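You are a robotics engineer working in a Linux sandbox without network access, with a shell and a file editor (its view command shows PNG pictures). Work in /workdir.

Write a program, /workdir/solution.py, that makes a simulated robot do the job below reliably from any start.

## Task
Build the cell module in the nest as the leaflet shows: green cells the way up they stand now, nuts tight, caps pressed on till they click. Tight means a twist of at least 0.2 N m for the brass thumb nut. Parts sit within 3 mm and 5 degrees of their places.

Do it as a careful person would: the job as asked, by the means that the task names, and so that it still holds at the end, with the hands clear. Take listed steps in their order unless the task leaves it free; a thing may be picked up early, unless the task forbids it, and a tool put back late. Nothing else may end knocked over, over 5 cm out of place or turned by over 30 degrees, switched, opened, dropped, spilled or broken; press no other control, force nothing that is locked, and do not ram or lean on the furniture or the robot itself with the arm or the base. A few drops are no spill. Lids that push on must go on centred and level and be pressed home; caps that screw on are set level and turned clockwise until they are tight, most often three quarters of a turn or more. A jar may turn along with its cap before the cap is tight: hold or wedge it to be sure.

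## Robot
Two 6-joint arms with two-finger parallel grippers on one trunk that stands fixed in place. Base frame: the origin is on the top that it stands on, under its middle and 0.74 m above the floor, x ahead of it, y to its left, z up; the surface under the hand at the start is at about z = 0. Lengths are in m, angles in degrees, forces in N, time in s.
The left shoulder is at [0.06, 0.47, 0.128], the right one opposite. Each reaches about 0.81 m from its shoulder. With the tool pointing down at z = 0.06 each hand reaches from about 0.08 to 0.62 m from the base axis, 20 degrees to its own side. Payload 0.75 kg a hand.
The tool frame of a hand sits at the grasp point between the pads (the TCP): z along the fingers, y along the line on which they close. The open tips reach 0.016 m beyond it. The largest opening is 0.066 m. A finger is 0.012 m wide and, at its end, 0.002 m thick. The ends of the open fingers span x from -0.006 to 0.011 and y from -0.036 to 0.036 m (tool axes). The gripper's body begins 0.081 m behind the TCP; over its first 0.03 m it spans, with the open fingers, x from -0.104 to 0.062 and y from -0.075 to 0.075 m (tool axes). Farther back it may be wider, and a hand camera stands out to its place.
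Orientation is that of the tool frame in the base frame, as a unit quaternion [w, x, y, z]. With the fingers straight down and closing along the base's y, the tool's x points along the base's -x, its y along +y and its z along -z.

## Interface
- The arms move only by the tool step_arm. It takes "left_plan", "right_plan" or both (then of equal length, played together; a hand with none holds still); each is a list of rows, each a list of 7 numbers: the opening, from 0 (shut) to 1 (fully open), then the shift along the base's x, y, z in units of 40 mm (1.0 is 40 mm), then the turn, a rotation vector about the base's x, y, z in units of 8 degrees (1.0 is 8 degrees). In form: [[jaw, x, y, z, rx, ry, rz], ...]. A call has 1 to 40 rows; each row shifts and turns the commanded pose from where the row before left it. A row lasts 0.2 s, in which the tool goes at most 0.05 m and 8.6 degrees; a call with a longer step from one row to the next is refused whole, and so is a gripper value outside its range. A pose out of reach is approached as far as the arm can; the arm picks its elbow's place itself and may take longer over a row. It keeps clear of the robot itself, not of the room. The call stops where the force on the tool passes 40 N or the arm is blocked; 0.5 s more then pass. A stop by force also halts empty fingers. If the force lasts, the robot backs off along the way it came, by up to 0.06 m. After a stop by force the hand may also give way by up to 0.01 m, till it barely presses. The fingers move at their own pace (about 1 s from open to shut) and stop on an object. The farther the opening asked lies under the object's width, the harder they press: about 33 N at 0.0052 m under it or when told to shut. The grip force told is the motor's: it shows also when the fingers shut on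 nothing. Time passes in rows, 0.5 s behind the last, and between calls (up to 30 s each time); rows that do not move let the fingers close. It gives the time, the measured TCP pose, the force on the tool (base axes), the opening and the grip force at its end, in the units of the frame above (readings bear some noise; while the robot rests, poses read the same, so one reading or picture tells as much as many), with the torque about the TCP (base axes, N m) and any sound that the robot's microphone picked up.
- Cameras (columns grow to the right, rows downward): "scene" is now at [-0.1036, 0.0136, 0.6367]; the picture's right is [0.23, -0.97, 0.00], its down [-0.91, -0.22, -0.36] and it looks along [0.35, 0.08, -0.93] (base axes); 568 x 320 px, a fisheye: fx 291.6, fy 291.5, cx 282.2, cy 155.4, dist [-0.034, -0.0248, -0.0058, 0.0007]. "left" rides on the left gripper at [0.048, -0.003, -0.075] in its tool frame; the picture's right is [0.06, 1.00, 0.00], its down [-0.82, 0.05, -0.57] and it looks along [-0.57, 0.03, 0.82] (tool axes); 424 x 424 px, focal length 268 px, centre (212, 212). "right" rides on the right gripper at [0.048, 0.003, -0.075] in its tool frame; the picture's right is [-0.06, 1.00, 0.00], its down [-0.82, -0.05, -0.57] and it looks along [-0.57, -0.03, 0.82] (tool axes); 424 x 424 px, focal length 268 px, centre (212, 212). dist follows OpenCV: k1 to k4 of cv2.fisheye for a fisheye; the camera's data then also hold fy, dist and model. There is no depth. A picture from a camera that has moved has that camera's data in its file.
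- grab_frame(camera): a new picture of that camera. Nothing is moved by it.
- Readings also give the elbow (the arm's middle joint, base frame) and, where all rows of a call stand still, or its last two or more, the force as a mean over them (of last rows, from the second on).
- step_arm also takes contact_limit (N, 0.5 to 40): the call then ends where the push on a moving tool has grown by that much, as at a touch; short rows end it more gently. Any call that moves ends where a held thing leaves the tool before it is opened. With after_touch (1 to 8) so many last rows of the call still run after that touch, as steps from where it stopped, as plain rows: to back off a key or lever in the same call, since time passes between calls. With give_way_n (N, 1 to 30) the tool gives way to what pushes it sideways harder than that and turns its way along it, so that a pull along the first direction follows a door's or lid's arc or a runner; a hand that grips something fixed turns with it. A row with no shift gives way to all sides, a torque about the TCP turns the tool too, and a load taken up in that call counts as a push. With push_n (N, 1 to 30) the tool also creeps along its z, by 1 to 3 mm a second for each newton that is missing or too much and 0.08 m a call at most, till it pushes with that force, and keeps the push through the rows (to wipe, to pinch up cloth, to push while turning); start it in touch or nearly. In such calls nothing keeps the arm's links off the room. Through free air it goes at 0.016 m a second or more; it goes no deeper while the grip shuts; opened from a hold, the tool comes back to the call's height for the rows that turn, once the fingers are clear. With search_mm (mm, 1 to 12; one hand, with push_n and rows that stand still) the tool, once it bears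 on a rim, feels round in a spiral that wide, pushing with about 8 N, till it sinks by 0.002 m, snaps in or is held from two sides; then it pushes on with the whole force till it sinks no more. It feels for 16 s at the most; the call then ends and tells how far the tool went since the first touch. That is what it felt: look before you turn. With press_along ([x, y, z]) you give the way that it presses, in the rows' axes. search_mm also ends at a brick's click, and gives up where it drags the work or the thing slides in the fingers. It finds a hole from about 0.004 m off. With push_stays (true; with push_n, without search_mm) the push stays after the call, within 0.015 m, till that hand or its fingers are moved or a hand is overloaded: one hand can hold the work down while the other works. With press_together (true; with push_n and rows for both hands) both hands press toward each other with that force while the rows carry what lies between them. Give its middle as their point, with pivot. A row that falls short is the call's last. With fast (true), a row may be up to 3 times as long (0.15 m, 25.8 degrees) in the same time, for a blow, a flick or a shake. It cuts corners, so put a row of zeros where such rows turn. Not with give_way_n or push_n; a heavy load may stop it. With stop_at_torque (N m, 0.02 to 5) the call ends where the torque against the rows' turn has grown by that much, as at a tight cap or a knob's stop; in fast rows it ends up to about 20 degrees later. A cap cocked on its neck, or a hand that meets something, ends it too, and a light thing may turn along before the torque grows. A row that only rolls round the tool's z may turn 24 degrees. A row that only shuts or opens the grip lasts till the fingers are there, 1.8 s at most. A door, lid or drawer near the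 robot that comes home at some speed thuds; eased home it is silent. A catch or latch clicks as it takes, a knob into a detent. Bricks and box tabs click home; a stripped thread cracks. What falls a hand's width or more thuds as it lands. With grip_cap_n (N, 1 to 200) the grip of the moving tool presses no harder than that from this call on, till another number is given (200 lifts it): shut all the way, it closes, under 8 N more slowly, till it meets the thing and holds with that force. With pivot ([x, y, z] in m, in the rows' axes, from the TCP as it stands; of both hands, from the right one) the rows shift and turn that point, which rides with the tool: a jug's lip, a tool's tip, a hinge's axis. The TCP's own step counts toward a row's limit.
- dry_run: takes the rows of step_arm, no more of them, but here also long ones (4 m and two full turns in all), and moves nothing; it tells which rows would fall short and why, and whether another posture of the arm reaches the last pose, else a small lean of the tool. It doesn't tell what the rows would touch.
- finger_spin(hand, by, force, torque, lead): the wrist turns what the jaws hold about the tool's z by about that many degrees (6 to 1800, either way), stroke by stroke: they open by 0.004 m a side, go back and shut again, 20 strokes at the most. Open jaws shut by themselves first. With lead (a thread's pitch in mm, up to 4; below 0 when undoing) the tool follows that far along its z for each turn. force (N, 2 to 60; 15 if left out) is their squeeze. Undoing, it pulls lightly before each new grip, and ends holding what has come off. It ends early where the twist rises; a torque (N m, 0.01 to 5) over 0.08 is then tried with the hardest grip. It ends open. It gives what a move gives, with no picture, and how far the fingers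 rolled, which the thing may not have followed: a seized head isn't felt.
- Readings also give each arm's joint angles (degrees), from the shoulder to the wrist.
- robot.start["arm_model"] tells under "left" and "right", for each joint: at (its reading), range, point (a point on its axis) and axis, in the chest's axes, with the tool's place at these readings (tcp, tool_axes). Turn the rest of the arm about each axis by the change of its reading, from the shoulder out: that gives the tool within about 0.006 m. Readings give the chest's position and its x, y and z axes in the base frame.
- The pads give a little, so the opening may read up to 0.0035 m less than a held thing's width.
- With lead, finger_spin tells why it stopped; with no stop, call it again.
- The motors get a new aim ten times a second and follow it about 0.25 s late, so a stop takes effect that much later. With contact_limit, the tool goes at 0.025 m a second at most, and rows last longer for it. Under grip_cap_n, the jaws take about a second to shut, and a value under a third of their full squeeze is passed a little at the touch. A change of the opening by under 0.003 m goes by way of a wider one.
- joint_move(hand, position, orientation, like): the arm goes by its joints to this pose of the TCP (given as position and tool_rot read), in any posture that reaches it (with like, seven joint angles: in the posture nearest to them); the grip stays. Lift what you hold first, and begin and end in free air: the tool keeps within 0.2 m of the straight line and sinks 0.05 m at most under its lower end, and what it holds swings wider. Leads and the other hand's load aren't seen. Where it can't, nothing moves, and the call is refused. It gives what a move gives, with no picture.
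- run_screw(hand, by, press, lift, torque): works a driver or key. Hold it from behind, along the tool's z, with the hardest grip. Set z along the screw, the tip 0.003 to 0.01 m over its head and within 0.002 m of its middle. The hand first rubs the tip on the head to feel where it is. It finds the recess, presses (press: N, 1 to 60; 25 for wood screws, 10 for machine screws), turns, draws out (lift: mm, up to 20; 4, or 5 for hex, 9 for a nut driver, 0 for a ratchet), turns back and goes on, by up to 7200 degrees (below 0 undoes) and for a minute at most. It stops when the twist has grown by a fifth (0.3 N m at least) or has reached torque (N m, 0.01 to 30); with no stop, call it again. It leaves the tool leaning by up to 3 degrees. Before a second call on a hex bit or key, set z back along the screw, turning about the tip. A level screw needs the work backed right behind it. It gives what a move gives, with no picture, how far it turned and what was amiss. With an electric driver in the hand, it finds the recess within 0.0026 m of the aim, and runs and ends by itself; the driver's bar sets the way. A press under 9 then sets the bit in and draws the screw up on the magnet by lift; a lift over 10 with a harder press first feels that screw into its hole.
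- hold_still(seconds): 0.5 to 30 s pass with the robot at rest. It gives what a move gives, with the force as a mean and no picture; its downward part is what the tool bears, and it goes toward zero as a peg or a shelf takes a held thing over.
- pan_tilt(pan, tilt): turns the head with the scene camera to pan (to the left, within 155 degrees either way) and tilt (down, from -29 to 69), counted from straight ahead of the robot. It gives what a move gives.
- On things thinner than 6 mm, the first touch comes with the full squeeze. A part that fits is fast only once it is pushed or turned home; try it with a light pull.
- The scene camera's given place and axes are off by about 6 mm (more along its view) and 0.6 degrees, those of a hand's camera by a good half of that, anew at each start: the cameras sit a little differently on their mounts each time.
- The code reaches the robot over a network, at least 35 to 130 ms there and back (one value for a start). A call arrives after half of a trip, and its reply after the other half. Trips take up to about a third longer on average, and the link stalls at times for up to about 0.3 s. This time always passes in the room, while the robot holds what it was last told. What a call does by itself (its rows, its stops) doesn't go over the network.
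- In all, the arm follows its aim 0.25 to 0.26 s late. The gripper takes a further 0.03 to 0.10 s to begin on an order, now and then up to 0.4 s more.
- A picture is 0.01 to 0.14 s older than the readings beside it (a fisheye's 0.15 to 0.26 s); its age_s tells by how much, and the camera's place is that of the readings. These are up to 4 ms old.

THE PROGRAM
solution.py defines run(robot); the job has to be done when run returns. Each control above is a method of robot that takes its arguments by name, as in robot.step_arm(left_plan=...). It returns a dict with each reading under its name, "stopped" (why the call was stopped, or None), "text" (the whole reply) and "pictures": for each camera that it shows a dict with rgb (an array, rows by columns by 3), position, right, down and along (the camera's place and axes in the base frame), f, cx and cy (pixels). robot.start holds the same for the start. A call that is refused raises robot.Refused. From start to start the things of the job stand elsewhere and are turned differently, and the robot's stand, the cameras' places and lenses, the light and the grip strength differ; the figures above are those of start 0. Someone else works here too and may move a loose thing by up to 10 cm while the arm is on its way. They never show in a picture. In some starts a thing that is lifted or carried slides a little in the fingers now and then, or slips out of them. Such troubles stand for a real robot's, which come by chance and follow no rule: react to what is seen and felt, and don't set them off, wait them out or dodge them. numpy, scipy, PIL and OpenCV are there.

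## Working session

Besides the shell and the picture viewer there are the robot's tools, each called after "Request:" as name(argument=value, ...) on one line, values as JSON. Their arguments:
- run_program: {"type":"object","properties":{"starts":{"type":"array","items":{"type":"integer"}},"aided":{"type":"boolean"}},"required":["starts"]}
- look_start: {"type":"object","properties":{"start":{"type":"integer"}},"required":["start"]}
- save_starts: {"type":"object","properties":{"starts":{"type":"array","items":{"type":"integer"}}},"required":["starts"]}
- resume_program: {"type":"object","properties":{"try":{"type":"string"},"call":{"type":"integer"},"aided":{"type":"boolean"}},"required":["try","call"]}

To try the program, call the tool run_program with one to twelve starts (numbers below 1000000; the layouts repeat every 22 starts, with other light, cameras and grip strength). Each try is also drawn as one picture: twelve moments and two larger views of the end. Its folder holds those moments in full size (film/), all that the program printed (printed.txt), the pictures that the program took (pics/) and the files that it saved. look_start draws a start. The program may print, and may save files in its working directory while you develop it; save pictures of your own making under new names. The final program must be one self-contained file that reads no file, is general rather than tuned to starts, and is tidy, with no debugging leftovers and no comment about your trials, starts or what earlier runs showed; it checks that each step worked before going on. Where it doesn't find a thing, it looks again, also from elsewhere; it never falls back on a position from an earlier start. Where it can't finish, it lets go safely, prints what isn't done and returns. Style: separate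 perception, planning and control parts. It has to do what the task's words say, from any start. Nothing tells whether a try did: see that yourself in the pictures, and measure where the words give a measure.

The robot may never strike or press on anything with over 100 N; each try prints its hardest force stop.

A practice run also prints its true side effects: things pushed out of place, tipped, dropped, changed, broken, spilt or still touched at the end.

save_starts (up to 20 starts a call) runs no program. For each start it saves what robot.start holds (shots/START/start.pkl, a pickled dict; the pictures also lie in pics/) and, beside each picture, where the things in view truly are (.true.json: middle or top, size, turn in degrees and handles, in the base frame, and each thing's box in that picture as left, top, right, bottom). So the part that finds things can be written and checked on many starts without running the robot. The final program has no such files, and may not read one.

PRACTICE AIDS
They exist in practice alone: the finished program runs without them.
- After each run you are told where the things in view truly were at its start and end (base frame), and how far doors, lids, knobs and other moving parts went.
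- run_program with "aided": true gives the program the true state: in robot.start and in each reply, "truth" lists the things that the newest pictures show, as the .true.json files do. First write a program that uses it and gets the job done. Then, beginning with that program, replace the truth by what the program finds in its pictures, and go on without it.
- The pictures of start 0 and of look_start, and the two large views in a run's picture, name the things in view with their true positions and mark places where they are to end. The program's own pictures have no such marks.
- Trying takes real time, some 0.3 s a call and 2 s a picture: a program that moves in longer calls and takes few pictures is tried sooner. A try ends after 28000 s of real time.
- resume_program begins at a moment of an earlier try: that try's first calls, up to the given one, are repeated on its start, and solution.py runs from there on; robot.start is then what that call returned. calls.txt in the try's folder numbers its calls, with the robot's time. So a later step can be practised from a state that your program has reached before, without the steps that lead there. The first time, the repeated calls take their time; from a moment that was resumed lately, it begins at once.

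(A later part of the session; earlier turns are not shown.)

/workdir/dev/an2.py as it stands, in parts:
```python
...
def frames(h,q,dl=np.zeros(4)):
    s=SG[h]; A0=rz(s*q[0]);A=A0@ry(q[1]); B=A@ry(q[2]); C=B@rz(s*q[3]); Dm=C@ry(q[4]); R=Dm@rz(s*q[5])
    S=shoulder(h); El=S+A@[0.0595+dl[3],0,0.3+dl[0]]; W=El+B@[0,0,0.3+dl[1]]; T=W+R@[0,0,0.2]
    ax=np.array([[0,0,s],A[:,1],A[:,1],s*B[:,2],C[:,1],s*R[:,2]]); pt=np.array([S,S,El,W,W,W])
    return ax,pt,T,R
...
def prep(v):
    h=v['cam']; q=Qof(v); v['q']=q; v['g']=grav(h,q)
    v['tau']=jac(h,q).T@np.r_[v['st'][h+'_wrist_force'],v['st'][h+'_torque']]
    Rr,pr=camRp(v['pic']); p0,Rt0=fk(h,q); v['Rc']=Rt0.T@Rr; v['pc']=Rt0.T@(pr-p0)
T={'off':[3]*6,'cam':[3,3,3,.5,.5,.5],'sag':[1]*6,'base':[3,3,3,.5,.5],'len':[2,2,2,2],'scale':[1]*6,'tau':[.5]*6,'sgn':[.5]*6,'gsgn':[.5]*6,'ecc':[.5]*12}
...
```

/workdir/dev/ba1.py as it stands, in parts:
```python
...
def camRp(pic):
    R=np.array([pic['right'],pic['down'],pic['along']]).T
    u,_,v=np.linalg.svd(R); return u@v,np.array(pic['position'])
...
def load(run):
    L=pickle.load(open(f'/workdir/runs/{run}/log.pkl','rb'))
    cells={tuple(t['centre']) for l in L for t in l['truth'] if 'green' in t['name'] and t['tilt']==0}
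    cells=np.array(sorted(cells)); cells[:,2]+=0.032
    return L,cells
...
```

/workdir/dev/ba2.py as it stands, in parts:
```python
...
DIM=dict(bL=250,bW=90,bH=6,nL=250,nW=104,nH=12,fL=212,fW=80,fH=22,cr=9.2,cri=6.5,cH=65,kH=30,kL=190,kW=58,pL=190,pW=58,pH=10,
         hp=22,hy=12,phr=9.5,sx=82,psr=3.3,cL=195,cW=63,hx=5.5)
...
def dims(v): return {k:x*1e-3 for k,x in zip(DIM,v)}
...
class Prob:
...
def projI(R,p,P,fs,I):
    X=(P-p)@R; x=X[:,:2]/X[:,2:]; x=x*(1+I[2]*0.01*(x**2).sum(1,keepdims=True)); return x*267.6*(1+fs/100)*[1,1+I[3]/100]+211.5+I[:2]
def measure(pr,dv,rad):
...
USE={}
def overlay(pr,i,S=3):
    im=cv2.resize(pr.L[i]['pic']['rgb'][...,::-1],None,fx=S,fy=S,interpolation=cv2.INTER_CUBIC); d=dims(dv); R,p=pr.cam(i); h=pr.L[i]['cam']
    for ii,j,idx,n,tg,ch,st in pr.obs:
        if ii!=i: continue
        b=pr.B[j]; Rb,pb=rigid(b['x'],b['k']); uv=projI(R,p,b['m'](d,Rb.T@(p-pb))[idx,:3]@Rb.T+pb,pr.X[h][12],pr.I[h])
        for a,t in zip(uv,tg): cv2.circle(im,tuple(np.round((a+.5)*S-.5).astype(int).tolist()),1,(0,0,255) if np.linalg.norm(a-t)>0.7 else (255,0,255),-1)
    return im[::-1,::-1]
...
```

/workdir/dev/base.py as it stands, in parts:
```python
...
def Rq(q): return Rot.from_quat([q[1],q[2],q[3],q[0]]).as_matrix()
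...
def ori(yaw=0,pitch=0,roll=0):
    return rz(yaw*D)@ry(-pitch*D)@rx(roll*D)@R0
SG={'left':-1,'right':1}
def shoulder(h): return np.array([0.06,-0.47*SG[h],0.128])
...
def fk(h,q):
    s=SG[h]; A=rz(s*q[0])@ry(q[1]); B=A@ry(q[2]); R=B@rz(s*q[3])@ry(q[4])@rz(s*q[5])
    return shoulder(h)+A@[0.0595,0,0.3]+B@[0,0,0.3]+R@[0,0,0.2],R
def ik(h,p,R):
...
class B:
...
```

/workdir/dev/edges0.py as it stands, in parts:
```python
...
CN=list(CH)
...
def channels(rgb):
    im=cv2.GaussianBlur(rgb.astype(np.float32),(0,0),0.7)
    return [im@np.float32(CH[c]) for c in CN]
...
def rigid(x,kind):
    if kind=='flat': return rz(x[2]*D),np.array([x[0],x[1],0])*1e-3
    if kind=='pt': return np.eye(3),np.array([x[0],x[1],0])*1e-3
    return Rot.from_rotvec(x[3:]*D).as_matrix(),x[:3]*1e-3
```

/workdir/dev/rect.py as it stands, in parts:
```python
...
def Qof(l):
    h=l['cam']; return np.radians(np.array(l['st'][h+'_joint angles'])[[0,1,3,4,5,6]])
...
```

```bash
cd /workdir && cat > dev/ba3.py <<'EOF'
import sys; sys.path.insert(0,'/workdir/dev')
import ba2
from ba2 import *
from an2 import frames,grav,jac,prep,T
terms=sys.argv[1].split(','); GAM=float(sys.argv[2])
SIG=np.concatenate([T[t] for t in terms]); cut=np.cumsum([0]+[len(T[t]) for t in terms]); NX=len(SIG)
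def cam(l,x,V):
    P={t:np.zeros(len(T[t])) for t in T}; P.update({t:x[cut[i]:cut[i+1]] for i,t in enumerate(terms)})
    h=l['cam']; q=l['q']
    dq=P['off']+P['sag']*l['g']+P['scale']*q+P['tau']*l['tau']+P['sgn']*np.tanh(l['tau']/[.5,.5,.5,.05,.05,.03])+P['gsgn']*np.tanh(l['g']/.05)+P['ecc'][:6]*np.sin(q)+P['ecc'][6:]*np.cos(q)
    ax,pt,p,R=frames(h,q+dq*D,P['len']*1e-3); Rb=Rot.from_rotvec([*P['base'][3:]*D,0]).as_matrix()
    p=Rb@(p-shoulder(h))+shoulder(h)+P['base'][:3]*1e-3; R=Rb@R
    return Rot.from_rotvec(V[3:]*D).as_matrix()@R@Rot.from_rotvec(P['cam'][3:]*D).as_matrix()@l['Rc'],p+R@(l['pc']+P['cam'][:3]*1e-3)+V[:3]*1e-3
Prob.cam=lambda s,i,X=None,V=None:cam(s.L[i],s.Y[s.L[i]['cam']] if X is None else X,s.V[i])
def solve(prs,dv,bias,rad,vsig):
    nd=len(dv); off=nd+len(CN); lay=[]
    for pr in prs:
        o={}
        for h in SG: o[h]=off; off+=NX+5
        for j,b in enumerate(pr.B): o['b',j]=off; off+=len(b['x'])
        for i in range(len(pr.L)): o['v',i]=off; off+=6
        lay.append(o)
    H=np.zeros((off,off)); G=np.zeros(off); allr=[]
    def prior(k,val,sig):
        k=np.arange(k,k+len(val)); H[k,k]+=1/np.asarray(sig,float)**2; G[k]+=val/np.asarray(sig,float)**2
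    prior(0,dv-np.array(list(DIM.values())),np.array([1e-3 if k in ('cH','kL','pL') else 3 for k in DIM])); prior(nd,bias,np.full(len(CN),0.3))
    d=dims(dv); dd=[dims(dv+np.eye(nd)[k]*0.01) for k in range(nd)]
    for pr,o in zip(prs,lay):
        for h in SG: prior(o[h],np.r_[pr.Y[h],pr.X[h][12],pr.I[h]],np.r_[SIG,1,1,1,1,.3])
        for j,b in enumerate(pr.B): prior(o['b',j],b['x']-b['x0'],np.full(len(b['x']),b['sig']))
        for i in range(len(pr.L)): prior(o['v',i],pr.V[i],[vsig[0]]*3+[vsig[1]]*3)
        pr.obs=measure(pr,dv,rad); JX={}
        for i,j,idx,n,tg,ch,st in pr.obs:
            h=pr.L[i]['cam']; R,p=pr.cam(i); fs=pr.X[h][12]; I=pr.I[h]; b=pr.B[j]; Rb,pb=rigid(b['x'],b['k']); C=Rb.T@(p-pb)
            if i not in JX:
                J=np.zeros((6,NX))
                for k in range(NX):
                    R2,p2=pr.cam(i,pr.Y[h]+np.eye(NX)[k]*0.01); J[:3,k]=(p2-p)*1e5; M=R2@R.T; J[3:,k]=np.array([M[2,1],M[0,2],M[1,0]])/D*100
                JX[i]=J
            Pl=b['m'](d,C)[idx,:3]; P=Pl@Rb.T+pb; f=lambda P,fs=fs,I=I:((projI(R,p,P,fs,I)-tg)*n).sum(1)
            r0=f(P); r=r0+bias[ch]; g=np.stack([(f(P+np.eye(3)[k]*1e-5)-r0)*100 for k in range(3)],1)
            Jv=np.c_[-g,-np.cross((P-p)*1e3,g)*D]
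            Jb=g[:,:2] if b['k']=='pt' else np.c_[g[:,:2],np.cross((P-pb)*1e3,g)[:,2]*D]
            key=b['m'].__name__
            if key not in USE: USE[key]=[k for k in range(nd) if np.abs(b['m'](dd[k],C)[:,:3]-b['m'](d,C)[:,:3]).max()>0]
            Jd=np.stack([(((b['m'](dd[k],C)[idx,:3]-Pl)@Rb.T)*g).sum(1)*1e5 for k in USE[key]],1)
            Ji=np.c_[(f(P,fs+.01)-r0)*100,np.stack([(f(P,fs,I+np.eye(4)[k]*.01)-r0)*100 for k in range(4)],1)]
            J=np.c_[Jd,np.eye(len(CN))[ch],Jv@JX[i],Ji,Jb,Jv]
            cols=np.r_[USE[key],nd+np.arange(len(CN)),o[h]+np.arange(NX+5),o['b',j]+np.arange(Jb.shape[1]),o['v',i]+np.arange(6)].astype(int)
            w=1/(1+(r/(rad/4))**2)**2/0.5**2*np.minimum(1,st/10)
            H[np.ix_(cols,cols)]+=J.T@(J*w[:,None]); G[cols]+=J.T@(w*r); allr.append(r)
    x=-np.linalg.solve(H,G); dv+=x[:nd]; bias+=x[nd:nd+len(CN)]
    for pr,o in zip(prs,lay):
        for h in SG: pr.Y[h]=pr.Y[h]+x[o[h]:o[h]+NX]; pr.X[h][12]+=x[o[h]+NX]; pr.I[h]+=x[o[h]+NX+1:o[h]+NX+5]
        for j,b in enumerate(pr.B): b['x']=b['x']+x[o['b',j]:o['b',j]+len(b['x'])]
        for i in range(len(pr.L)): pr.V[i]+=x[o['v',i]:o['v',i]+6]
    allr=np.concatenate(allr); return np.median(np.abs(allr)).round(4)
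if __name__=='__main__':
  prs,dv,bias=pickle.load(open('/workdir/tmp/ba2.pkl','rb'))
  for pr in prs:
    pr.chs=[channels((l['pic']['rgb']/160.)**GAM*160/GAM) for l in pr.L]; pr.Y={h:np.r_[pr.X[h][:12],np.zeros(NX-12)] for h in SG}
    for l in pr.L: prep(l)
  print([solve(prs,dv,bias,rad,(.4,.1)) for rad in (3,3,3,2.5,2.5,2.5)])
  print({k:round(float(v),2) for k,v in zip(DIM,dv)},dict(zip(CN,bias.round(2).tolist())))
  for pr in prs:
    for h in SG:
        idx=[i for i,l in enumerate(pr.L) if l['cam']==h]
        print(pr.run,h,pr.X[h][12].round(2),pr.I[h].round(2),'V',pr.V[idx].std(0).round(2),' '.join(t+str(pr.Y[h][cut[i]:cut[i+1]].round(1)) for i,t in enumerate(terms) if i>0))
    pr.chs=None
  pickle.dump((prs,dv,bias),open(f'/workdir/tmp/ba3_{GAM}.pkl','wb'))
EOF
export OMP_NUM_THREADS=1; (python3 dev/ba3.py off,cam,base,sag,len 1 > tmp/o1 2>&1 &  python3 dev/ba3.py off,cam,base,sag,len 2.2 > tmp/o2 2>&1; wait); cat tmp/o1 tmp/o2
```

```text
[np.float64(0.1554), np.float64(0.1641), np.float64(0.164), np.float64(0.1624), np.float64(0.1603), np.float64(0.1597)]
{'bL': 250.96, 'bW': 90.8, 'bH': 5.8, 'nL': 250.55, 'nW': 105.12, 'nH': 11.39, 'fL': 212.45, 'fW': 80.25, 'fH': 21.95, 'cr': 9.43, 'cri': 6.68, 'cH': 65.0, 'kH': 29.73, 'kL': 190.0, 'kW': 58.18, 'pL': 190.0, 'pW': 57.97, 'pH': 9.81, 'hp': 22.08, 'hy': 12.37, 'phr': 10.05, 'sx': 84.26, 'psr': 3.94, 'cL': 192.25, 'cW': 60.59, 'hx': 5.5} {'dark': -0.5, 'bright': -0.03, 'green': -0.69, 'blue': -0.97, 'copper': 0.0, 'red': 0.0, 'any': -0.29, 'brass': 0.0}
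004_start5 left 0.08 [-0.18  0.43  0.   -0.12] V [0.12 0.14 0.14 0.04 0.01 0.03] cam[ 3.9 -2.3 -0.9 -0.1 -0.1  0.1] base[ 0.4  1.   1.3  0.2 -0.3] sag[-0.  -0.   0.1 -0.1 -0.2  0.1] len[ 0.3 -0.  -0.   0.1]
004_start5 right -0.1 [ 0.33  0.4   0.07 -0.03] V [0.12 0.12 0.15 0.03 0.03 0.04] cam[-2.4 -2.  -0.7 -0.  -0.3 -0.1] base[ 0.7  2.  -1.9  0.   0.3] sag[-0.   0.   0.1 -0.2 -0.4  0. ] len[-0.5 -0.8 -0.  -0.1]
004_start6 left 0.21 [ 0.05  0.44  0.03 -0.05] V [0.14 0.17 0.49 0.06 0.06 0.06] cam[ 0.  -1.8 -5.3 -0.4  0.  -0. ] base[ 2.2 -2.2  2.   0.1 -0.6] sag[-0.  -0.   0.5  0.1  0.4 -0.1] len[-0.7 -0.2 -0.   0. ]
004_start6 right 0.36 [ 0.01  0.99 -0.06 -0.13] V [0.42 0.38 1.17 0.31 0.21 0.05] cam[-4.1  1.  -0.8 -0.2  0.  -0. ] base[ 8.8 -3.6  1.5 -0.2  0. ] sag[-0.   0.1  2.3 -0.5 -0.4 -0.4] len[-1.5  2.3 -0.   0.3]
005_start4 left -0.13 [-0.17 -1.05 -0.13  0.1 ] V [0.17 0.18 0.24 0.03 0.03 0.05] cam[ 0.1  1.1  2.1  0.2 -0.4 -0. ] base[2.1 1.3 1.1 0.  0. ] sag[ 0.  -0.   0.1  0.2  0.1  0.4] len[ 1.3 -1.1  0.   0.3]
005_start4 right -0.25 [0.7  0.14 0.02 0.02] V [0.81 0.42 0.37 0.08 0.14 0.08] cam[ 0.5  3.4 -0.3 -0.1 -0.  -0. ] base[-5.4  1.1  2.3 -0.2  0.2] sag[ 0.  -0.   0.4  0.2 -0.4  0.2] len[0.3 0.1 0.  0.3]
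005_start9 left 0.05 [ 0.01  0.07 -0.14 -0.05] V [0.16 0.14 0.15 0.02 0.03 0.04] cam[-4.3 -1.4  5.2 -0.1 -0.1  0.1] base[-0.9 -4.  -0.5  0.4  0.2] sag[ 0.   0.  -0.   0.1  0.3  0. ] len[ 0.  -0.4  0.   0. ]
005_start9 right 0.03 [ 0.04  0.63  0.02 -0.01] V [0.15 0.12 0.24 0.03 0.03 0.03] cam[-1.3 -0.7  2.9  0.  -0.2 -0.1] base[ 3.9  2.   1.8 -0.2  0.1] sag[-0.  -0.   0.   0.   0.1  0.1] len[ 0.1 -0.1 -0.  -0. ]
[np.float64(0.2463), np.float64(0.177), np.float64(0.1725), np.float64(0.1661), np.float64(0.1641), np.float64(0.163)]
{'bL': 250.14, 'bW': 89.14, 'bH': 8.37, 'nL': 249.73, 'nW': 104.08, 'nH': 11.4, 'fL': 212.03, 'fW': 79.78, 'fH': 22.27, 'cr': 9.09, 'cri': 6.73, 'cH': 65.0, 'kH': 30.18, 'kL': 190.0, 'kW': 58.35, 'pL': 190.0, 'pW': 58.27, 'pH': 10.46, 'hp': 21.94, 'hy': 12.55, 'phr': 9.8, 'sx': 84.9, 'psr': 6.12, 'cL': 193.21, 'cW': 61.19, 'hx': 5.57} {'dark': -0.47, 'bright': 0.06, 'green': -0.05, 'blue': -0.91, 'copper': 0.0, 'red': 0.0, 'any': 0.18, 'brass': 0.0}
004_start5 left 0.06 [-0.02 -0.03  0.18 -0.07] V [0.1  0.11 0.13 0.04 0.02 0.03] cam[ 4.1 -2.5 -1.6 -0.1 -0.   0.1] base[ 1.5  1.6  0.9  0.2 -0.2] sag[-0.  -0.1 -0.1 -0.3 -0.1  0. ] len[ 0.2 -0.2 -0.   0.1]
004_start5 right -0.15 [ 0.14 -0.03  0.1  -0.03] V [0.14 0.13 0.13 0.03 0.03 0.04] cam[-2.6 -2.5  0.4 -0.1 -0.2 -0.1] base[ 0.1  2.3 -0.3 -0.3  0.5] sag[ 0.   0.   0.1 -0.1 -0.2  0.2] len[-0.5 -1.1  0.  -0.1]
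004_start6 left 0.03 [ 0.18 -0.13  0.07 -0.03] V [0.14 0.17 0.47 0.05 0.05 0.06] cam[ 0.1 -1.7 -5.3 -0.4  0.1 -0. ] base[ 2.1 -2.3  1.7  0.  -0.6] sag[-0.   0.   0.5  0.   0.3 -0.3] len[-0.8  0.1 -0.  -0. ]
004_start6 right 0.08 [-0.02  0.06 -0.04 -0.08] V [0.47 0.45 1.07 0.29 0.19 0.05] cam[-4.1  1.1  0.  -0.2  0.1 -0. ] base[ 8.9 -3.1  1.1 -0.3  0.2] sag[ 0.   0.1  2.2 -0.4 -0.4 -0.4] len[-1.3  2.3  0.   0.3]
005_start4 left -0.41 [ 0.08 -1.21  0.    0.1 ] V [0.2  0.17 0.22 0.03 0.03 0.05] cam[-0.2  1.2  2.3  0.2 -0.3 -0.1] base[ 2.5  1.2  1.6 -0.   0. ] sag[ 0.  -0.1  0.   0.   0.3  0.3] len[ 0.5 -1.6  0.   0.2]
005_start4 right -0.32 [ 0.45 -0.35  0.11  0.02] V [0.67 0.33 0.28 0.07 0.13 0.07] cam[ 0.2  3.5  0.8 -0.1  0.1 -0. ] base[-5.3  1.5  3.5 -0.2  0.2] sag[ 0.  -0.   0.4  0.4 -0.4  0.3] len[0.1 0.2 0.  0.2]
005_start9 left 0.07 [-0.3  -0.39 -0.05 -0.03] V [0.15 0.06 0.13 0.02 0.03 0.04] cam[-4.1 -1.6  5.7 -0.1 -0.   0.1] base[-0.7 -4.8  0.6  0.3  0.3] sag[ 0.   0.  -0.1  0.3  0.4 -0. ] len[-0.3 -1.   0.  -0.1]
005_start9 right -0.37 [-0.36  0.   -0.08 -0.14] V [0.13 0.08 0.1  0.03 0.03 0.02] cam[-2.2 -0.8  3.8  0.  -0.  -0.1] base[ 4.5  2.9  2.  -0.4  0.1] sag[ 0.  -0.   0.   0.3  0.1  0.1] len[ 0.1 -0.6  0.  -0. ]
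```

```bash
cd /workdir && cat > dev/an3.py <<'EOF'
import sys; sys.path.insert(0,'/workdir/dev')
sys.argv=['','off,cam,base,sag,len','1']
from ba3 import *
prs,dv,bias=pickle.load(open('/workdir/tmp/ba3_2.2.pkl','rb'))
pr=prs[1]
print([ (b['x']-b['x0']).round(1) for b in pr.B[-4:]],[b['x'] for b in pr.B[-4:-2]])
for i,l in enumerate(pr.L[:30]):
    print(i,pr.V[i].round(1),(l['q']/D).round(0),l['tau'].round(1),l['pic']['age_s'])
ba2.dv=dv
cv2.imwrite('/workdir/tmp/m.png',np.hstack([overlay(prs[1],i,1.5) for i in (1,5,9)]))
EOF
python3 dev/an3.py
```

```text
[array([ 0.4,  1.8, -0.3]), array([ 3., -0., -0.]), array([ 0.2,  0.7, -0. ]), array([ 0.3,  0.1, -0.3])] [array([390.4049,  -6.238 , -92.278 ]), array([274.9674,  -0.0191, -90.0206])]
0 [ 0.   0.1  0.7  0.1 -0.   0. ] [58.  2. 86. 15. 80. 48.] [ 0.  -0.7 -3.9  0.5 -2.3  0. ] 0.104
1 [ 1.9  1.5  4.   1.2 -0.9  0.1] [ 54.  41.  36.  15. 119.   7.] [-1.5 -0.9 -4.1 -0.  -4.2 -0. ] 0.122
2 [ 0.1  0.  -0.2 -0.1  0.1  0. ] [ 49.  25.  70.  12.  89. -36.] [-1.1 -0.1 -4.1  0.1 -3.2  0.1] 0.131
3 [-0.   0.3  1.1  0.3 -0.1 -0. ] [ 70.   8.  86. -22.  66. -91.] [ 0.6  0.3 -3.5 -0.2 -2.6  0. ] 0.12
4 [ 0.2  0.3  0.5  0.  -0.  -0. ] [76.  5. 81.  1. 82. 76.] [-0.3  0.  -3.7 -0.2 -2.7 -0. ] 0.125
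5 [-0.  -0.1 -1.1 -0.3  0.1  0.1] [ 53.  40.  44.  10. 110.  -6.] [-0.8 -0.9 -4.9  0.  -4.6  0. ] 0.112
6 [-0.1  0.3  0.5  0.  -0.   0. ] [75.  1. 91. -4. 76. 44.] [-0.1 -0.1 -3.9 -0.1 -2.5 -0. ] 0.102
7 [-0.1  0.1 -0.2 -0.1 -0.  -0. ] [  60.   26.   62.   -3.   84. -130.] [ 0.4 -0.6 -4.7 -0.  -3.8  0. ] 0.13
8 [-0.   0.1 -0.7 -0.2  0.1  0.1] [ 45.  21.  65.  15. 101. -29.] [-0.8 -0.3 -4.2  0.3 -3.2  0. ] 0.109
9 [-0.3 -0.7  0.1 -0.1  0.  -0.1] [ 78.  32.  58. -14.  93.  87.] [ 0.3 -1.5 -2.9 -0.2 -1.7 -0. ] 0.118
10 [-0.2 -0.2 -0.4 -0.1  0.1  0. ] [66. 21. 70. -7. 92. -2.] [ 0.6 -0.3 -4.1 -0.1 -3.1  0. ] 0.116
11 [ 0.  -0.3 -0.8 -0.1 -0.  -0.1] [ 72.  47.  36. -19. 100. -88.] [ 1.7 -1.2 -5.1 -0.1 -5.5  0. ] 0.126
12 [ 0.2 -0.4 -1.1 -0.2  0.1 -0. ] [ 77.  16.  65. -12. 105.  -1.] [ 0.6 -0.2 -4.  -0.2 -3.  -0. ] 0.107
13 [-0.1  0.1  0.4 -0.  -0.  -0. ] [79. 12. 77. -8. 84. 72.] [ 0.4  0.3 -3.6  0.  -2.8 -0. ] 0.111
14 [ 0.2  0.   0.1  0.  -0.  -0. ] [73.  8. 79. -2. 84. 48.] [ 0.5 -0.6 -4.   0.1 -2.7  0. ] 0.108
15 [-0.   0.   0.4  0.1  0.   0. ] [  72.   19.   79.  -22.   68. -119.] [ 0.7 -2.  -1.4  0.  -0.1  0. ] 0.1
16 [-0.2  0.2 -0.9 -0.2  0.1  0. ] [ 47.  13.  71.  14. 101. -33.] [-0.6 -0.3 -3.7  0.1 -2.5  0. ] 0.124
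17 [-0.4 -0.8 -0.2 -0.1  0.  -0.1] [ 78.  19.  75. -18.  90.  18.] [ 0.  -1.6 -1.4 -0.2 -0.  -0. ] 0.11
18 [ 0.1 -0.1 -0.3 -0.1  0.  -0.1] [ 83.  26.  57. -11.  91. 106.] [ 0.8 -0.7 -4.7 -0.1 -4.   0. ] 0.101
19 [-0.5  0.  -1.1 -0.1 -0.1  0.1] [  55.   29.   49.    2.   97. -120.] [-0.1 -1.3 -5.  -0.1 -4.3  0. ] 0.102
20 [-0.4 -0.4  0.1  0.   0.  -0. ] [67. 28. 58.  0. 96. 20.] [-0.4 -0.5 -4.6 -0.1 -3.8 -0.1] 0.122
21 [-0.4 -0.3 -0.8 -0.1  0.1 -0.1] [ 59.  21.  78.   4.  82. -45.] [-1.  -0.1 -4.1 -0.2 -3.   0. ] 0.098
22 [-0.2 -0.1  0.6 -0.1 -0.1  0. ] [ 70.  39.  39.   2. 106.  66.] [-0.3 -1.  -4.7 -0.1 -4.8  0. ] 0.119
23 [ 0.1  0.3  0.   0.  -0.1 -0. ] [ 81.  20.  76. -12.  80.  73.] [ 0.5  0.2 -4.  -0.1 -3.1 -0. ] 0.111
24 [-0.  -0.2 -0.4  0.  -0.  -0.1] [48. 12. 75. 18. 98. -7.] [-0.7  0.7 -3.2  0.1 -2.7  0. ] 0.115
25 [-0.3  0.2  0.8 -0.1 -0.   0.1] [ 68.  33.  52. -17.  90. -95.] [ 1.  -1.  -4.8 -0.3 -4.2 -0. ] 0.126
26 [ 0.3 -0.2 -0.4  0.  -0.  -0.1] [ 49.  15.  66.  16. 103.   7.] [-0.7  0.  -3.6  0.3 -2.9  0. ] 0.098
27 [-0.1  0.4  0.1 -0.   0.1  0.1] [ 69.   5. 102. -14.  56. -26.] [ 0.6  0.2 -3.4 -0.1 -2.1  0. ] 0.121
28 [-0.1 -0.1  1.3 -0.1 -0.1 -0.1] [ 59.  38.  35.  15. 117.  60.] [-0.9 -0.7 -4.   0.1 -4.3 -0. ] 0.127
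29 [ 0.2 -0.2  0.  -0.  -0.   0.1] [ 75.  11.  74. -25.  84. -78.] [ 1.4  0.6 -3.2 -0.  -2.8 -0. ] 0.114
```

```bash
cd /workdir && cat > dev/an4.py <<'EOF'
import sys; sys.path.insert(0,'/workdir/dev')
from rect import *
for run in ('004_start5','004_start6','004_start14','005_start9'):
  L=pickle.load(open(f'/workdir/runs/{run}/log.pkl','rb'))
  for h in SG:
    A=[]
    for l in L:
        if l['cam']!=h: continue
        p=np.array(l['st'][h+'_position']); R=Rq(l['st'][h+'_tool_rot']); Rc,pc=camRp(l['pic']); pf,Rf=fk(h,Qof(l))
        A.append(np.r_[R.T@(pc-p)*1e3,Rot.from_matrix(R.T@Rc).as_rotvec()/D,(p-pf)*1e3,Rot.from_matrix(Rf.T@R).as_rotvec()/D,(pc-pf-Rf@[0.048,0.003*SG[h],-0.0745])*1e3])
    A=np.array(A); print(run,h,np.median(A,0).round(2),'\n      ',(1.48*np.median(np.abs(A-np.median(A,0)),0)).round(2))
EOF
python3 dev/an4.py; python3 - <<'EOF'
import pickle
for s in (0,22,1,23):
    d=pickle.load(open(f'/workdir/shots/{s}/start.pkl','rb')); print(d['left_position'],d['right_position'],d['head pan, tilt'])
import json
for s in (0,22):
    print([(t['centre'],t['yaw']) for t in json.load(open(f'/workdir/shots/{s}/pics/000_scene.true.json'))['things']][:5])
EOF
```

```text
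004_start5 left [ 48.21  -3.14 -73.97 -28.13 -26.52  83.64  -0.06  -0.04   0.14  -0.01  -0.03  -0.04  -0.34  -0.    -0.32] 
       [0.25 0.35 0.3  0.09 0.09 0.05 0.33 0.21 0.3  0.04 0.06 0.05 0.33 0.19 0.35]
004_start5 right [ 48.62   2.   -73.77 -26.82 -28.53  90.24  -0.05   0.11   0.12  -0.    -0.04   0.05   0.23  -1.26  -0.81] 
       [0.78 0.77 0.37 0.1  0.08 0.06 0.32 0.2  0.25 0.07 0.06 0.06 0.36 0.2  0.22]
004_start6 left [ 47.66  -2.77 -74.04 -28.08 -26.45  83.66   0.08   0.01   0.43  -0.01  -0.05  -0.06   0.53  -0.05  -0.08] 
       [0.27 0.47 0.28 0.08 0.08 0.07 0.28 0.19 0.27 0.04 0.05 0.08 0.35 0.22 0.46]
004_start6 right [ 47.37   2.82 -73.69 -26.92 -28.5   90.21  -0.     0.12   0.48   0.02  -0.04   0.05   0.53   1.04  -0.33] 
       [0.79 0.96 0.4  0.05 0.12 0.05 0.24 0.18 0.21 0.07 0.05 0.06 0.31 0.17 0.48]
004_start14 left [ 48.19  -3.07 -74.24 -28.11 -26.41  83.58   0.12   0.08   0.23  -0.03  -0.04  -0.05  -0.33   0.27  -0.12] 
       [0.27 0.27 0.21 0.08 0.06 0.04 0.22 0.16 0.28 0.06 0.07 0.04 0.32 0.14 0.24]
004_start14 right [ 48.94   2.75 -73.78 -26.93 -28.57  90.13  -0.08   0.06   0.36   0.01  -0.04   0.04  -0.45  -1.02  -0.55] 
       [0.56 1.13 0.24 0.13 0.11 0.06 0.21 0.11 0.36 0.05 0.07 0.09 0.4  0.29 0.36]
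005_start9 left [ 47.97  -3.03 -74.17 -28.08 -26.41  83.56  -0.02  -0.03   0.09   0.04  -0.06  -0.02  -0.28   0.43  -0.26] 
       [0.77 0.28 0.38 0.08 0.08 0.07 0.16 0.34 0.25 0.08 0.05 0.04 0.19 0.24 0.32]
005_start9 right [ 48.31   2.15 -73.86 -26.9  -28.49  90.16   0.     0.01   0.28   0.01  -0.04   0.04  -1.13  -0.83  -0.61] 
       [1.37 1.17 0.37 0.08 0.08 0.06 0.37 0.27 0.34 0.04 0.06 0.06 0.16 0.31 0.34]
[0.3229, 0.1418, 0.2358] [0.333, -0.1152, 0.2153] [13.6, 68.8]
[0.3199, 0.1489, 0.2523] [0.3233, -0.1393, 0.2158] [-17.4, 63.4]
[0.3823, 0.2755, 0.2448] [0.3494, -0.0492, 0.2137] [-18.1, 68.8]
[0.3242, 0.2635, 0.2749] [0.3429, -0.083, 0.2147] [-14.2, 46.4]
[([0.093, -0.21, 0.042], 77.0), ([0.562, 0.168, 0.033], 51.0), ([0.473, 0.251, 0.033], 120.0), ([0.124, 0.194, 0.033], 103.0), ([0.46, 0.194, 0.033], -31.0)]
[([0.093, -0.21, 0.042], 77.0), ([0.562, 0.168, 0.033], 51.0), ([0.473, 0.251, 0.033], 120.0), ([0.124, 0.194, 0.033], 103.0), ([0.46, 0.194, 0.033], -31.0)]
```

```bash
cd /workdir && cat > dev/e4.py <<'EOF'

def run(robot):
    b=B(robot); rec=[]
    def jm(h,p,R):
        q=ik(h,p,R); qq=[q[0],q[1],0,*q[2:]]; qu=Rot.from_matrix(R).as_quat()
        b.st=b.r.joint_move(hand=h,position=[float(x) for x in p],orientation=[float(x) for x in (qu[3],*qu[:3])],like=[float(x/D) for x in qq])
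    def note(tag,h):
        rec.append(dict(tag=tag,h=h,cmd=b.cmd[h],st={k:v for k,v in b.st.items() if k not in('pictures','truth')}))
    def path(h,poses,tag,**kw):
        rows=[]
        for p,R in poses:
            p0,R0_=b.cmd[h]; d=np.array(p)-p0; w=Rot.from_matrix(R@R0_.T).as_rotvec(degrees=True)
            n=int(max(np.linalg.norm(d)/0.04,np.linalg.norm(w)/8))+1
            rows+=[[1,*(d/n/0.04),*(w/n/8)]]*n; b.cmd[h]=(np.array(p),R)
        b.rows(h,rows,**kw); note(tag,h)
    path('left',[([0.25,0.42,0.28],ori(0))],'park')
    h='right'
    for p,R in (([0.28,-0.03,0.16],ori(60,10)),([0.25,-0.25,0.16],ori(0,0))):
        path(h,[(p,R)],'go'); path(h,[(p,R)]*3,'still')
        q0=ik(h,p,R)
        for a in np.r_[np.arange(0.2,1.7,0.2),np.arange(1.4,-1.7,-0.2),np.arange(-1.4,1.1,0.2),0]:
            path(h,[fk(h,q0+a*D)],'tri')
        for k in range(4):
            s=np.sign(np.random.default_rng(k).normal(size=6))
            path(h,[fk(h,q0+s*3*D),fk(h,q0+s*3*D),(p,R)],'from'); path(h,[(p,R)]*3,'still')
            path(h,[fk(h,q0+a*D) for a in (1,1,-.8,-.8,.6,.6,-.45,-.45,.3,.3,-.2,-.2,0)],'dither'); path(h,[(p,R)]*3,'still')
    jm(h,[0.28,-0.03,0.16],ori(60,10)); b.cmd[h]=(np.array([0.28,-0.03,0.16]),ori(60,10)); note('jm',h)
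    for i in range(3): path(h,[b.cmd[h]]*2,'still')
    path(h,[([0.28,-0.03,0.19],ori(60,10))],'up');path(h,[b.cmd[h]]*2,'still')
    path(h,[([0.28,-0.03,0.16],ori(60,10))],'down');path(h,[b.cmd[h]]*2,'still')
    path(h,[([0.44,-0.15,0.10],ori(0,0))],'go')
    path(h,[([0.44,-0.15,0.04],ori(0,0))],'go');path(h,[b.cmd[h]]*2,'still')
    path(h,[([0.44,-0.15,0.0],ori(0,0))],'touch',contact_limit=5); print(b.st['text'][:300])
    for i in range(3): path(h,[b.cmd[h]]*2,'still')
    path(h,[(b.cmd[h][0]+[0,0,0.03],ori(0,0))],'up');path(h,[b.cmd[h]]*2,'still')
    pickle.dump(rec,open('rec.pkl','wb'))
EOF
cat dev/base.py dev/e4.py > solution.py
```

```text
(no output)
```

Request:
run_program(starts=[5,27])

```text
start 5: the program ran to its end; ended at 141 s after 130 calls; force stops 0; side effects: none; picture: runs/007_start5/film.png
truly, at the start (base frame, m): black cell carrier middle [0.112, -0.245, 0.042], turned -6.0 degrees; green battery cell middle [0.163, -0.067, 0.033], turned -161.0 degrees; green battery cell middle [0.078, 0.093, 0.033], turned -24.0 degrees; green battery cell middle [0.202, 0.383, 0.033], turned 102.0 degrees; green battery cell middle [0.279, 0.339, 0.033], turned -16.0 degrees; green battery cell middle [0.391, 0.19, 0.033], turned 14.0 degrees; green battery cell middle [0.406, 0.104, 0.033], turned -89.0 degrees; green battery cell middle [0.415, 0.263, 0.033], turned 15.0 degrees; green battery cell middle [0.434, 0.166, 0.033], turned 33.0 degrees; green battery cell middle [0.142, 0.34, 0.033], turned 72.0 degrees; green battery cell middle [0.035, 0.288, 0.033], turned -21.0 degrees; green battery cell middle [0.159, 0.086, 0.033], turned 150.0 degrees; green battery cell middle [0.127, 0.135, 0.033], turned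 65.0 degrees; black top plate middle [0.278, -0.376, 0.009], turned -86.0 degrees; aluminium busbar middle [0.313, -0.314, 0.018], turned 123.0 degrees; copper busbar middle [0.438, -0.026, 0.011], turned -85.0 degrees
truly, at the end (base frame, m): black cell carrier middle [0.112, -0.245, 0.042], turned -6.0 degrees; green battery cell middle [0.163, -0.067, 0.033], turned -161.0 degrees; green battery cell middle [0.078, 0.093, 0.033], turned -24.0 degrees; green battery cell middle [0.202, 0.383, 0.033], turned 102.0 degrees; green battery cell middle [0.279, 0.339, 0.033], turned -16.0 degrees; green battery cell middle [0.391, 0.19, 0.033], turned 14.0 degrees; green battery cell middle [0.406, 0.104, 0.033], turned -89.0 degrees; green battery cell middle [0.415, 0.263, 0.033], turned 15.0 degrees; green battery cell middle [0.434, 0.166, 0.033], turned 33.0 degrees; green battery cell middle [0.142, 0.34, 0.033], turned 72.0 degrees; green battery cell middle [0.035, 0.288, 0.033], turned -21.0 degrees; green battery cell middle [0.159, 0.086, 0.033], turned 150.0 degrees; green battery cell middle [0.127, 0.135, 0.033], turned 65.0 degrees; black top plate middle [0.278, -0.376, 0.009], turned -86.0 degrees; aluminium busbar middle [0.313, -0.314, 0.018], turned 123.0 degrees; copper busbar middle [0.438, -0.026, 0.011], turned -85.0 degrees
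clock: 136.2
left_position: [0.2514, 0.4219, 0.2804]
left_tool_rot: [0.003, 0.0, 1.0, 0.0]
left_wrist_force: [0.4, -0.8, -0.5]
left_torque: [-0.02, 0.01, 0.02]
left_width: 0.0658
left_grip_force: 0.0
left_joint angles: [14.1, -29.8, 0.0, 107.8, 0.0, 101.6, 14.1]
left_elbow: [-0.0352, 0.4932, 0.418]

start 27: the program ran to its end; ended at 150 s after 130 calls; force stops 0; side effects: none; picture: runs/007_start27/film.png
truly, at the start (base frame, m): black cell carrier middle [0.112, -0.245, 0.042], turned -6.0 degrees; green battery cell middle [0.163, -0.067, 0.033], turned -161.0 degrees; green battery cell middle [0.078, 0.093, 0.033], turned -24.0 degrees; green battery cell middle [0.202, 0.383, 0.033], turned 102.0 degrees; green battery cell middle [0.279, 0.339, 0.033], turned -16.0 degrees; green battery cell middle [0.391, 0.19, 0.033], turned 14.0 degrees; green battery cell middle [0.406, 0.104, 0.033], turned -89.0 degrees; green battery cell middle [0.415, 0.263, 0.033], turned 15.0 degrees; green battery cell middle [0.434, 0.166, 0.033], turned 33.0 degrees; green battery cell middle [0.142, 0.34, 0.033], turned 72.0 degrees; green battery cell middle [0.035, 0.288, 0.033], turned -21.0 degrees; green battery cell middle [0.159, 0.086, 0.033], turned 150.0 degrees; green battery cell middle [0.127, 0.135, 0.033], turned 65.0 degrees; black top plate middle [0.278, -0.376, 0.009], turned -86.0 degrees; aluminium busbar middle [0.313, -0.314, 0.018], turned 123.0 degrees; copper busbar middle [0.438, -0.026, 0.011], turned -85.0 degrees
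truly, at the end (base frame, m): black cell carrier middle [0.112, -0.245, 0.042], turned -6.0 degrees; green battery cell middle [0.163, -0.067, 0.033], turned -161.0 degrees; green battery cell middle [0.078, 0.093, 0.033], turned -24.0 degrees; green battery cell middle [0.202, 0.383, 0.033], turned 102.0 degrees; green battery cell middle [0.279, 0.339, 0.033], turned -16.0 degrees; green battery cell middle [0.391, 0.19, 0.033], turned 14.0 degrees; green battery cell middle [0.406, 0.104, 0.033], turned -89.0 degrees; green battery cell middle [0.415, 0.263, 0.033], turned 15.0 degrees; green battery cell middle [0.434, 0.166, 0.033], turned 33.0 degrees; green battery cell middle [0.142, 0.34, 0.033], turned 72.0 degrees; green battery cell middle [0.035, 0.288, 0.033], turned -21.0 degrees; green battery cell middle [0.159, 0.086, 0.033], turned 150.0 degrees; green battery cell middle [0.127, 0.135, 0.033], turned 65.0 degrees; black top plate middle [0.278, -0.376, 0.009], turned -86.0 degrees; aluminium busbar middle [0.313, -0.314, 0.018], turned 123.0 degrees; copper busbar middle [0.438, -0.026, 0.011], turned -85.0 degrees
clock: 144.4
left_position: [0.2506, 0.4186, 0.2822]
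left_tool_rot: [0.0, -0.003, 1.0, -0.002]
left_wrist_force: [0.2, 0.2, 0.7]
left_torque: [-0.01, -0.03, 0.02]
left_width: 0.066
left_grip_force: 0.0
left_joint angles: [15.0, -29.4, 0.0, 107.2, 0.2, 102.3, 15.2]
left_elbow: [-0.0309, 0.4942, 0.418
```

```bash
cd /workdir && cat > dev/an5.py <<'EOF'
import sys; sys.path.insert(0,'/workdir/dev')
from base import *
np.set_printoptions(precision=2,suppress=True,linewidth=200,sign=' ',floatmode='fixed')
def jac(h,q):
    p,R=fk(h,q); J=np.zeros((6,6))
    for k in range(6):
        p2,R2=fk(h,q+np.eye(6)[k]*1e-6); J[:3,k]=(p2-p)*1e6; J[3:,k]=Rot.from_matrix(R2@R.T).as_rotvec()*1e6
    return J
def qread(h,st):
    q=np.radians(np.array(st[h+'_joint angles'])[[0,1,3,4,5,6]]); p,R=fk(h,q); J=jac(h,q)
    e=np.r_[np.array(st[h+'_position'])-p,Rot.from_matrix(Rq(st[h+'_tool_rot'])@R.T).as_rotvec()]
    W=np.r_[[1/1e-4]*3,[1/6e-4]*3]; A=np.vstack([J*W[:,None],np.eye(6)/5e-4])
    return q+np.linalg.lstsq(A,np.r_[e*W,np.zeros(6)],rcond=None)[0],J
if __name__=='__main__':
  rec=pickle.load(open(f'/workdir/runs/{sys.argv[1]}/rec.pkl','rb'))
  for i,r in enumerate(rec):
    h=r['h']; q,J=qread(h,r['st']); qc=ik(h,*r['cmd']); tau=J.T@np.r_[r['st'][h+'_wrist_force'],r['st'][h+'_torque']]
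    if r['tag']=='go': q0=qc
    if i and (len(sys.argv)<3 or eval(sys.argv[2])): print(i,r['tag'][:5].ljust(5),f'{(qc-q0)[0]/D:5.2f}','q-cmd',(q-qc)/D,'tau',tau,'mm',(np.array(r['st'][h+'_position'])-r['cmd'][0])*1e3)
EOF
python3 dev/an5.py 006_start5 "i<56 or i>110"
```

```text
Traceback (most recent call last):
  File "/workdir/dev/an5.py", line 15, in <module>
    rec=pickle.load(open(f'/workdir/runs/{sys.argv[1]}/rec.pkl','rb'))
                    ~~~~^^^^^^^^^^^^^^^^^^^^^^^^^^^^^^^^^^^^^^^^^^^^^
FileNotFoundError: [Errno 2] No such file or directory: '/workdir/runs/006_start5/rec.pkl'
```

```bash
cd /workdir && python3 dev/an5.py 007_start5 "(i<40 and i%2==0) or 40<=i<56 or i>110"
```

```text
2 still  0.00 q-cmd [-0.33  0.98 -0.36  0.89  0.96 -0.38] tau [ 0.47  0.20 -2.96  0.09 -2.37  0.01] mm [-0.80 -1.20 -6.90]
4 tri    0.40 q-cmd [-0.44  0.56 -0.08  0.97  0.26 -0.62] tau [-0.40 -0.39 -2.98 -0.04 -2.33  0.03] mm [ 0.30 -0.60 -4.43]
6 tri    0.80 q-cmd [-0.62  0.16 -0.26  0.88  0.44 -0.94] tau [ 0.11 -0.51 -2.59 -0.09 -1.88 -0.06] mm [ 1.93 -1.47 -0.15]
8 tri    1.20 q-cmd [-0.60 -0.25 -0.09  0.97  0.35 -1.01] tau [ 0.07 -1.04 -1.62 -0.04 -0.84 -0.02] mm [ 1.17 -1.52  2.54]
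10 tri    1.60 q-cmd [-0.42 -0.63 -0.10  1.04  0.25 -0.73] tau [-0.23 -1.83 -1.59 -0.02 -0.39 -0.03] mm [-0.17 -0.45  5.84]
12 tri    1.20 q-cmd [-0.51 -0.10  0.30  1.36  0.52 -0.68] tau [-0.27  0.24  0.62 -0.07  0.58  0.02] mm [-1.63 -2.52 -0.96]
14 tri    0.80 q-cmd [-0.21  0.30  0.09  1.17  0.92 -0.31] tau [ 0.22  1.68  2.54  0.17  1.23  0.01] mm [-3.37 -2.07 -3.45]
16 tri    0.40 q-cmd [-0.43  0.70  0.12  1.47  0.97 -0.98] tau [ 0.03  2.12  1.31  0.07  0.14  0.02] mm [-2.70 -2.60 -7.03]
18 tri    0.00 q-cmd [-0.50  1.06  0.02  1.28  0.85 -0.92] tau [ 0.17  1.50 -0.84  0.04 -1.17  0.03] mm [-1.20 -2.30 -9.70]
20 tri   -0.40 q-cmd [-0.57  1.21 -0.23  1.38  1.14 -0.83] tau [ 0.13  3.17  1.64 -0.01 -0.18  0.02] mm [-0.88 -2.18 -9.76]
22 tri   -0.80 q-cmd [-0.47  1.36 -0.30  1.29  1.24 -0.72] tau [-0.00  1.54 -0.73  0.05 -1.13  0.03] mm [ -1.23  -1.83 -10.91]
24 tri   -1.20 q-cmd [-0.44  1.19  0.12  1.26  0.86 -0.81] tau [-0.57  1.87  0.65 -0.12 -0.17  0.04] mm [ -1.44  -2.05 -11.84]
26 tri   -1.60 q-cmd [-0.31  1.19  0.10  1.15  0.73 -0.81] tau [ 0.18  1.61 -0.65  0.19 -1.14  0.06] mm [ -1.82  -1.05 -11.76]
28 tri   -1.20 q-cmd [-0.65  0.74 -0.22  1.15  0.66 -1.14] tau [-0.51  1.01 -1.21 -0.34 -1.61 -0.08] mm [ 1.16 -1.55 -5.64]
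30 tri   -0.80 q-cmd [-0.68  0.26 -0.19  1.27  0.55 -1.22] tau [-0.10 -0.79 -3.24 -0.14 -2.38 -0.02] mm [ 0.97 -1.63 -1.61]
32 tri   -0.40 q-cmd [-0.62 -0.15 -0.29  1.09  0.56 -1.21] tau [-0.40 -1.02 -1.82 -0.18 -1.11 -0.01] mm [ 1.12 -1.58  2.64]
34 tri    0.00 q-cmd [-0.73 -0.51  0.04  1.08  0.29 -0.88] tau [ 0.07 -1.34 -1.62 -0.05 -0.83 -0.02] mm [ 1.70 -2.50  4.00]
36 tri    0.40 q-cmd [-0.51 -0.75  0.40  0.95  0.41 -0.71] tau [ 0.20  0.18  1.93  0.11  1.28 -0.01] mm [-0.50 -3.60  3.87]
38 tri    0.80 q-cmd [-0.50 -0.75  0.03  0.91  0.46 -0.79] tau [-0.00 -2.08 -1.70 -0.11 -0.22 -0.04] mm [ 0.13 -2.37  6.05]
40 tri    0.00 q-cmd [-0.28  0.30  0.58  1.23  0.85 -0.49] tau [ 0.22  2.14  1.73  0.22  0.47  0.06] mm [-3.90 -3.80 -6.30]
41 from   0.00 q-cmd [-0.27 -1.04  1.11  1.28  0.04 -0.11] tau [-0.52  1.07  4.03 -0.08  2.52  0.04] mm [-4.20 -3.70  2.40]
42 still  0.00 q-cmd [-0.26 -0.98  1.02  1.27  0.16 -0.23] tau [-0.05  1.12  3.73  0.07  2.23  0.04] mm [-4.10 -3.60  2.40]
43 dithe  0.00 q-cmd [-0.40  0.16 -0.48  1.10  0.56 -0.71] tau [ 0.07 -0.62 -0.78 -0.05 -0.45  0.00] mm [-0.20  0.10  1.10]
44 still  0.00 q-cmd [-0.40  0.16 -0.47  1.18  0.66 -0.74] tau [-0.21 -0.49 -0.03 -0.15  0.01 -0.02] mm [-0.60 -0.10  1.00]
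45 from   0.00 q-cmd [-0.53  1.23  0.23  0.84  0.78 -0.72] tau [ 0.02  2.37  0.79 -0.08 -0.32 -0.00] mm [  0.10  -3.70 -12.20]
46 still  0.00 q-cmd [-0.52  1.19  0.00  0.90  0.76 -0.68] tau [ 0.02  3.02  1.54 -0.10 -0.14  0.01] mm [  0.40  -2.40 -10.60]
47 dithe  0.00 q-cmd [-0.49  0.26 -0.18  0.97  0.67 -0.70] tau [-0.06  1.06  0.75 -0.06 -0.04  0.01] mm [ 0.10 -1.70 -1.60]
48 still  0.00 q-cmd [-0.49  0.25 -0.18  0.97  0.67 -0.70] tau [-0.62  0.73  0.57 -0.24  0.02  0.01] mm [ 0.10 -1.70 -1.40]
49 from   0.00 q-cmd [-0.31 -0.35 -0.82  0.97  0.94 -0.50] tau [ 0.11 -1.30 -1.19 -0.05 -0.16 -0.02] mm [-0.60  0.10  7.20]
50 still  0.00 q-cmd [-0.31 -0.26 -0.82  0.99  0.94 -0.50] tau [ 0.02 -1.76 -1.08 -0.09  0.14 -0.02] mm [-0.60  0.20  6.50]
51 dithe  0.00 q-cmd [-0.45  0.58 -0.35  1.17  0.67 -0.64] tau [-0.42  1.02  0.18 -0.10 -0.48  0.03] mm [-0.40 -0.60 -3.40]
52 still  0.00 q-cmd [-0.44  0.58 -0.39  1.17  0.95 -0.61] tau [-0.16  1.76  2.18  0.02  0.72  0.04] mm [-0.70 -1.20 -3.30]
53 from   0.00 q-cmd [-0.53 -0.69  0.42  1.06  0.54 -0.82] tau [ 0.00  1.30  3.87 -0.08  2.27 -0.00] mm [-0.80 -3.90  3.10]
54 still  0.00 q-cmd [-0.52 -0.55  0.19  1.09  0.74 -0.81] tau [ 0.09  1.09  3.60 -0.08  2.14  0.01] mm [-0.90 -3.60  3.20]
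55 dithe  0.00 q-cmd [-0.48  0.17  0.34  1.06  0.24 -0.74] tau [-0.03 -0.85 -3.59 -0.00 -2.26 -0.01] mm [-0.50 -2.20 -3.60]
111 dithe  0.00 q-cmd [-0.15 -0.79 -0.46  0.09  0.74 -0.39] tau [ 0.16 -0.11 -2.83 -0.01 -1.59 -0.04] mm [-0.30 -1.00  6.30]
112 still  0.00 q-cmd [-0.11 -0.80 -0.42  0.10  0.74 -0.38] tau [ 0.02  0.05 -2.08 -0.12 -1.23 -0.04] mm [-0.50 -1.00  6.20]
113 jm    14.51 q-cmd [ 0.09  0.37  0.71 -0.16  0.46  0.37] tau [ 0.29  1.05  3.75  0.24  2.62  0.01] mm [-2.10 -3.70 -7.50]
114 still 14.51 q-cmd [ 0.08  0.47  0.61 -0.11  0.44  0.18] tau [ 0.73  1.07  3.77  0.22  2.63 -0.02] mm [-1.90 -3.30 -7.80]
115 still 14.51 q-cmd [ 0.08  0.47  0.58 -0.11  0.43  0.18] tau [ 0.14  0.50  3.40  0.01  2.62 -0.04] mm [-1.80 -3.00 -7.60]
116 still 14.51 q-cmd [ 0.08  0.50  0.52 -0.12  0.45  0.18] tau [-0.03  0.79  3.12 -0.08  2.27 -0.01] mm [-1.70 -2.90 -7.50]
117 up    14.51 q-cmd [ 0.11  0.86  0.88 -0.13 -0.02  0.13] tau [-0.31  1.20  2.63 -0.18  1.42  0.04] mm [ -1.40  -1.80 -12.50]
118 still 14.51 q-cmd [ 0.10  0.86  0.79 -0.15  0.13  0.13] tau [ 0.41  1.99  2.75  0.07  1.09 -0.02] mm [ -1.40  -2.00 -11.90]
119 down  14.51 q-cmd [-0.22  0.50  0.01 -0.05  0.51 -0.21] tau [ 0.35 -1.64 -1.52  0.04 -0.29  0.01] mm [ 1.20 -2.30 -4.70]
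120 still 14.51 q-cmd [-0.25  0.48  0.15 -0.06  0.37 -0.22] tau [ 0.25 -1.64 -1.82  0.02 -0.48 -0.01] mm [ 1.40 -2.60 -5.20]
121 go     0.00 q-cmd [-0.13  0.17  0.74 -0.12 -0.19 -0.48] tau [ 0.49  1.22  4.14  0.09  2.61 -0.04] mm [-1.10 -3.00 -5.20]
122 go     0.00 q-cmd [-0.07  0.55 -0.81  0.02  1.04 -0.19] tau [-0.32 -2.04 -1.23 -0.24  0.08 -0.04] mm [ 0.10 -0.50 -0.80]
123 still  0.00 q-cmd [-0.08  0.62 -0.80  0.01  0.96 -0.20] tau [ 0.17 -1.64 -1.30 -0.06 -0.11 -0.08] mm [ 0.20 -0.60 -1.40]
124 touch  0.00 q-cmd [-0.04 -1.48 -0.61 -0.01  2.99  0.09] tau [-0.47  0.59  0.78 -0.18  0.14 -0.01] mm [-2.70 -2.90 15.80]
125 still  0.00 q-cmd [-0.03 -1.48 -0.62 -0.04  3.08  0.10] tau [-0.11  0.42  0.63 -0.04  0.11 -0.01] mm [-2.90 -3.00 15.80]
126 still  0.00 q-cmd [-0.03 -1.48 -0.62 -0.04  3.08  0.10] tau [-0.60 -0.23 -0.65 -0.21 -0.53 -0.03] mm [-2.90 -3.00 15.80]
127 still  0.00 q-cmd [-0.02 -1.48 -0.61 -0.04  3.08  0.10] tau [-0.12  0.43 -0.13 -0.04 -0.41 -0.01] mm [-3.00 -3.00 15.80]
128 up     0.00 q-cmd [-0.02  0.07 -0.64 -0.02  2.97  0.10] tau [ 0.15  2.86  1.05  0.09 -0.61 -0.01] mm [-5.20 -4.80  2.80]
129 still  0.00 q-cmd [-0.00  0.01 -0.67 -0.02  3.04  0.11] tau [-0.02  2.51  0.74  0.02 -0.74 -0.00] mm [-5.20 -4.50  3.40]
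```

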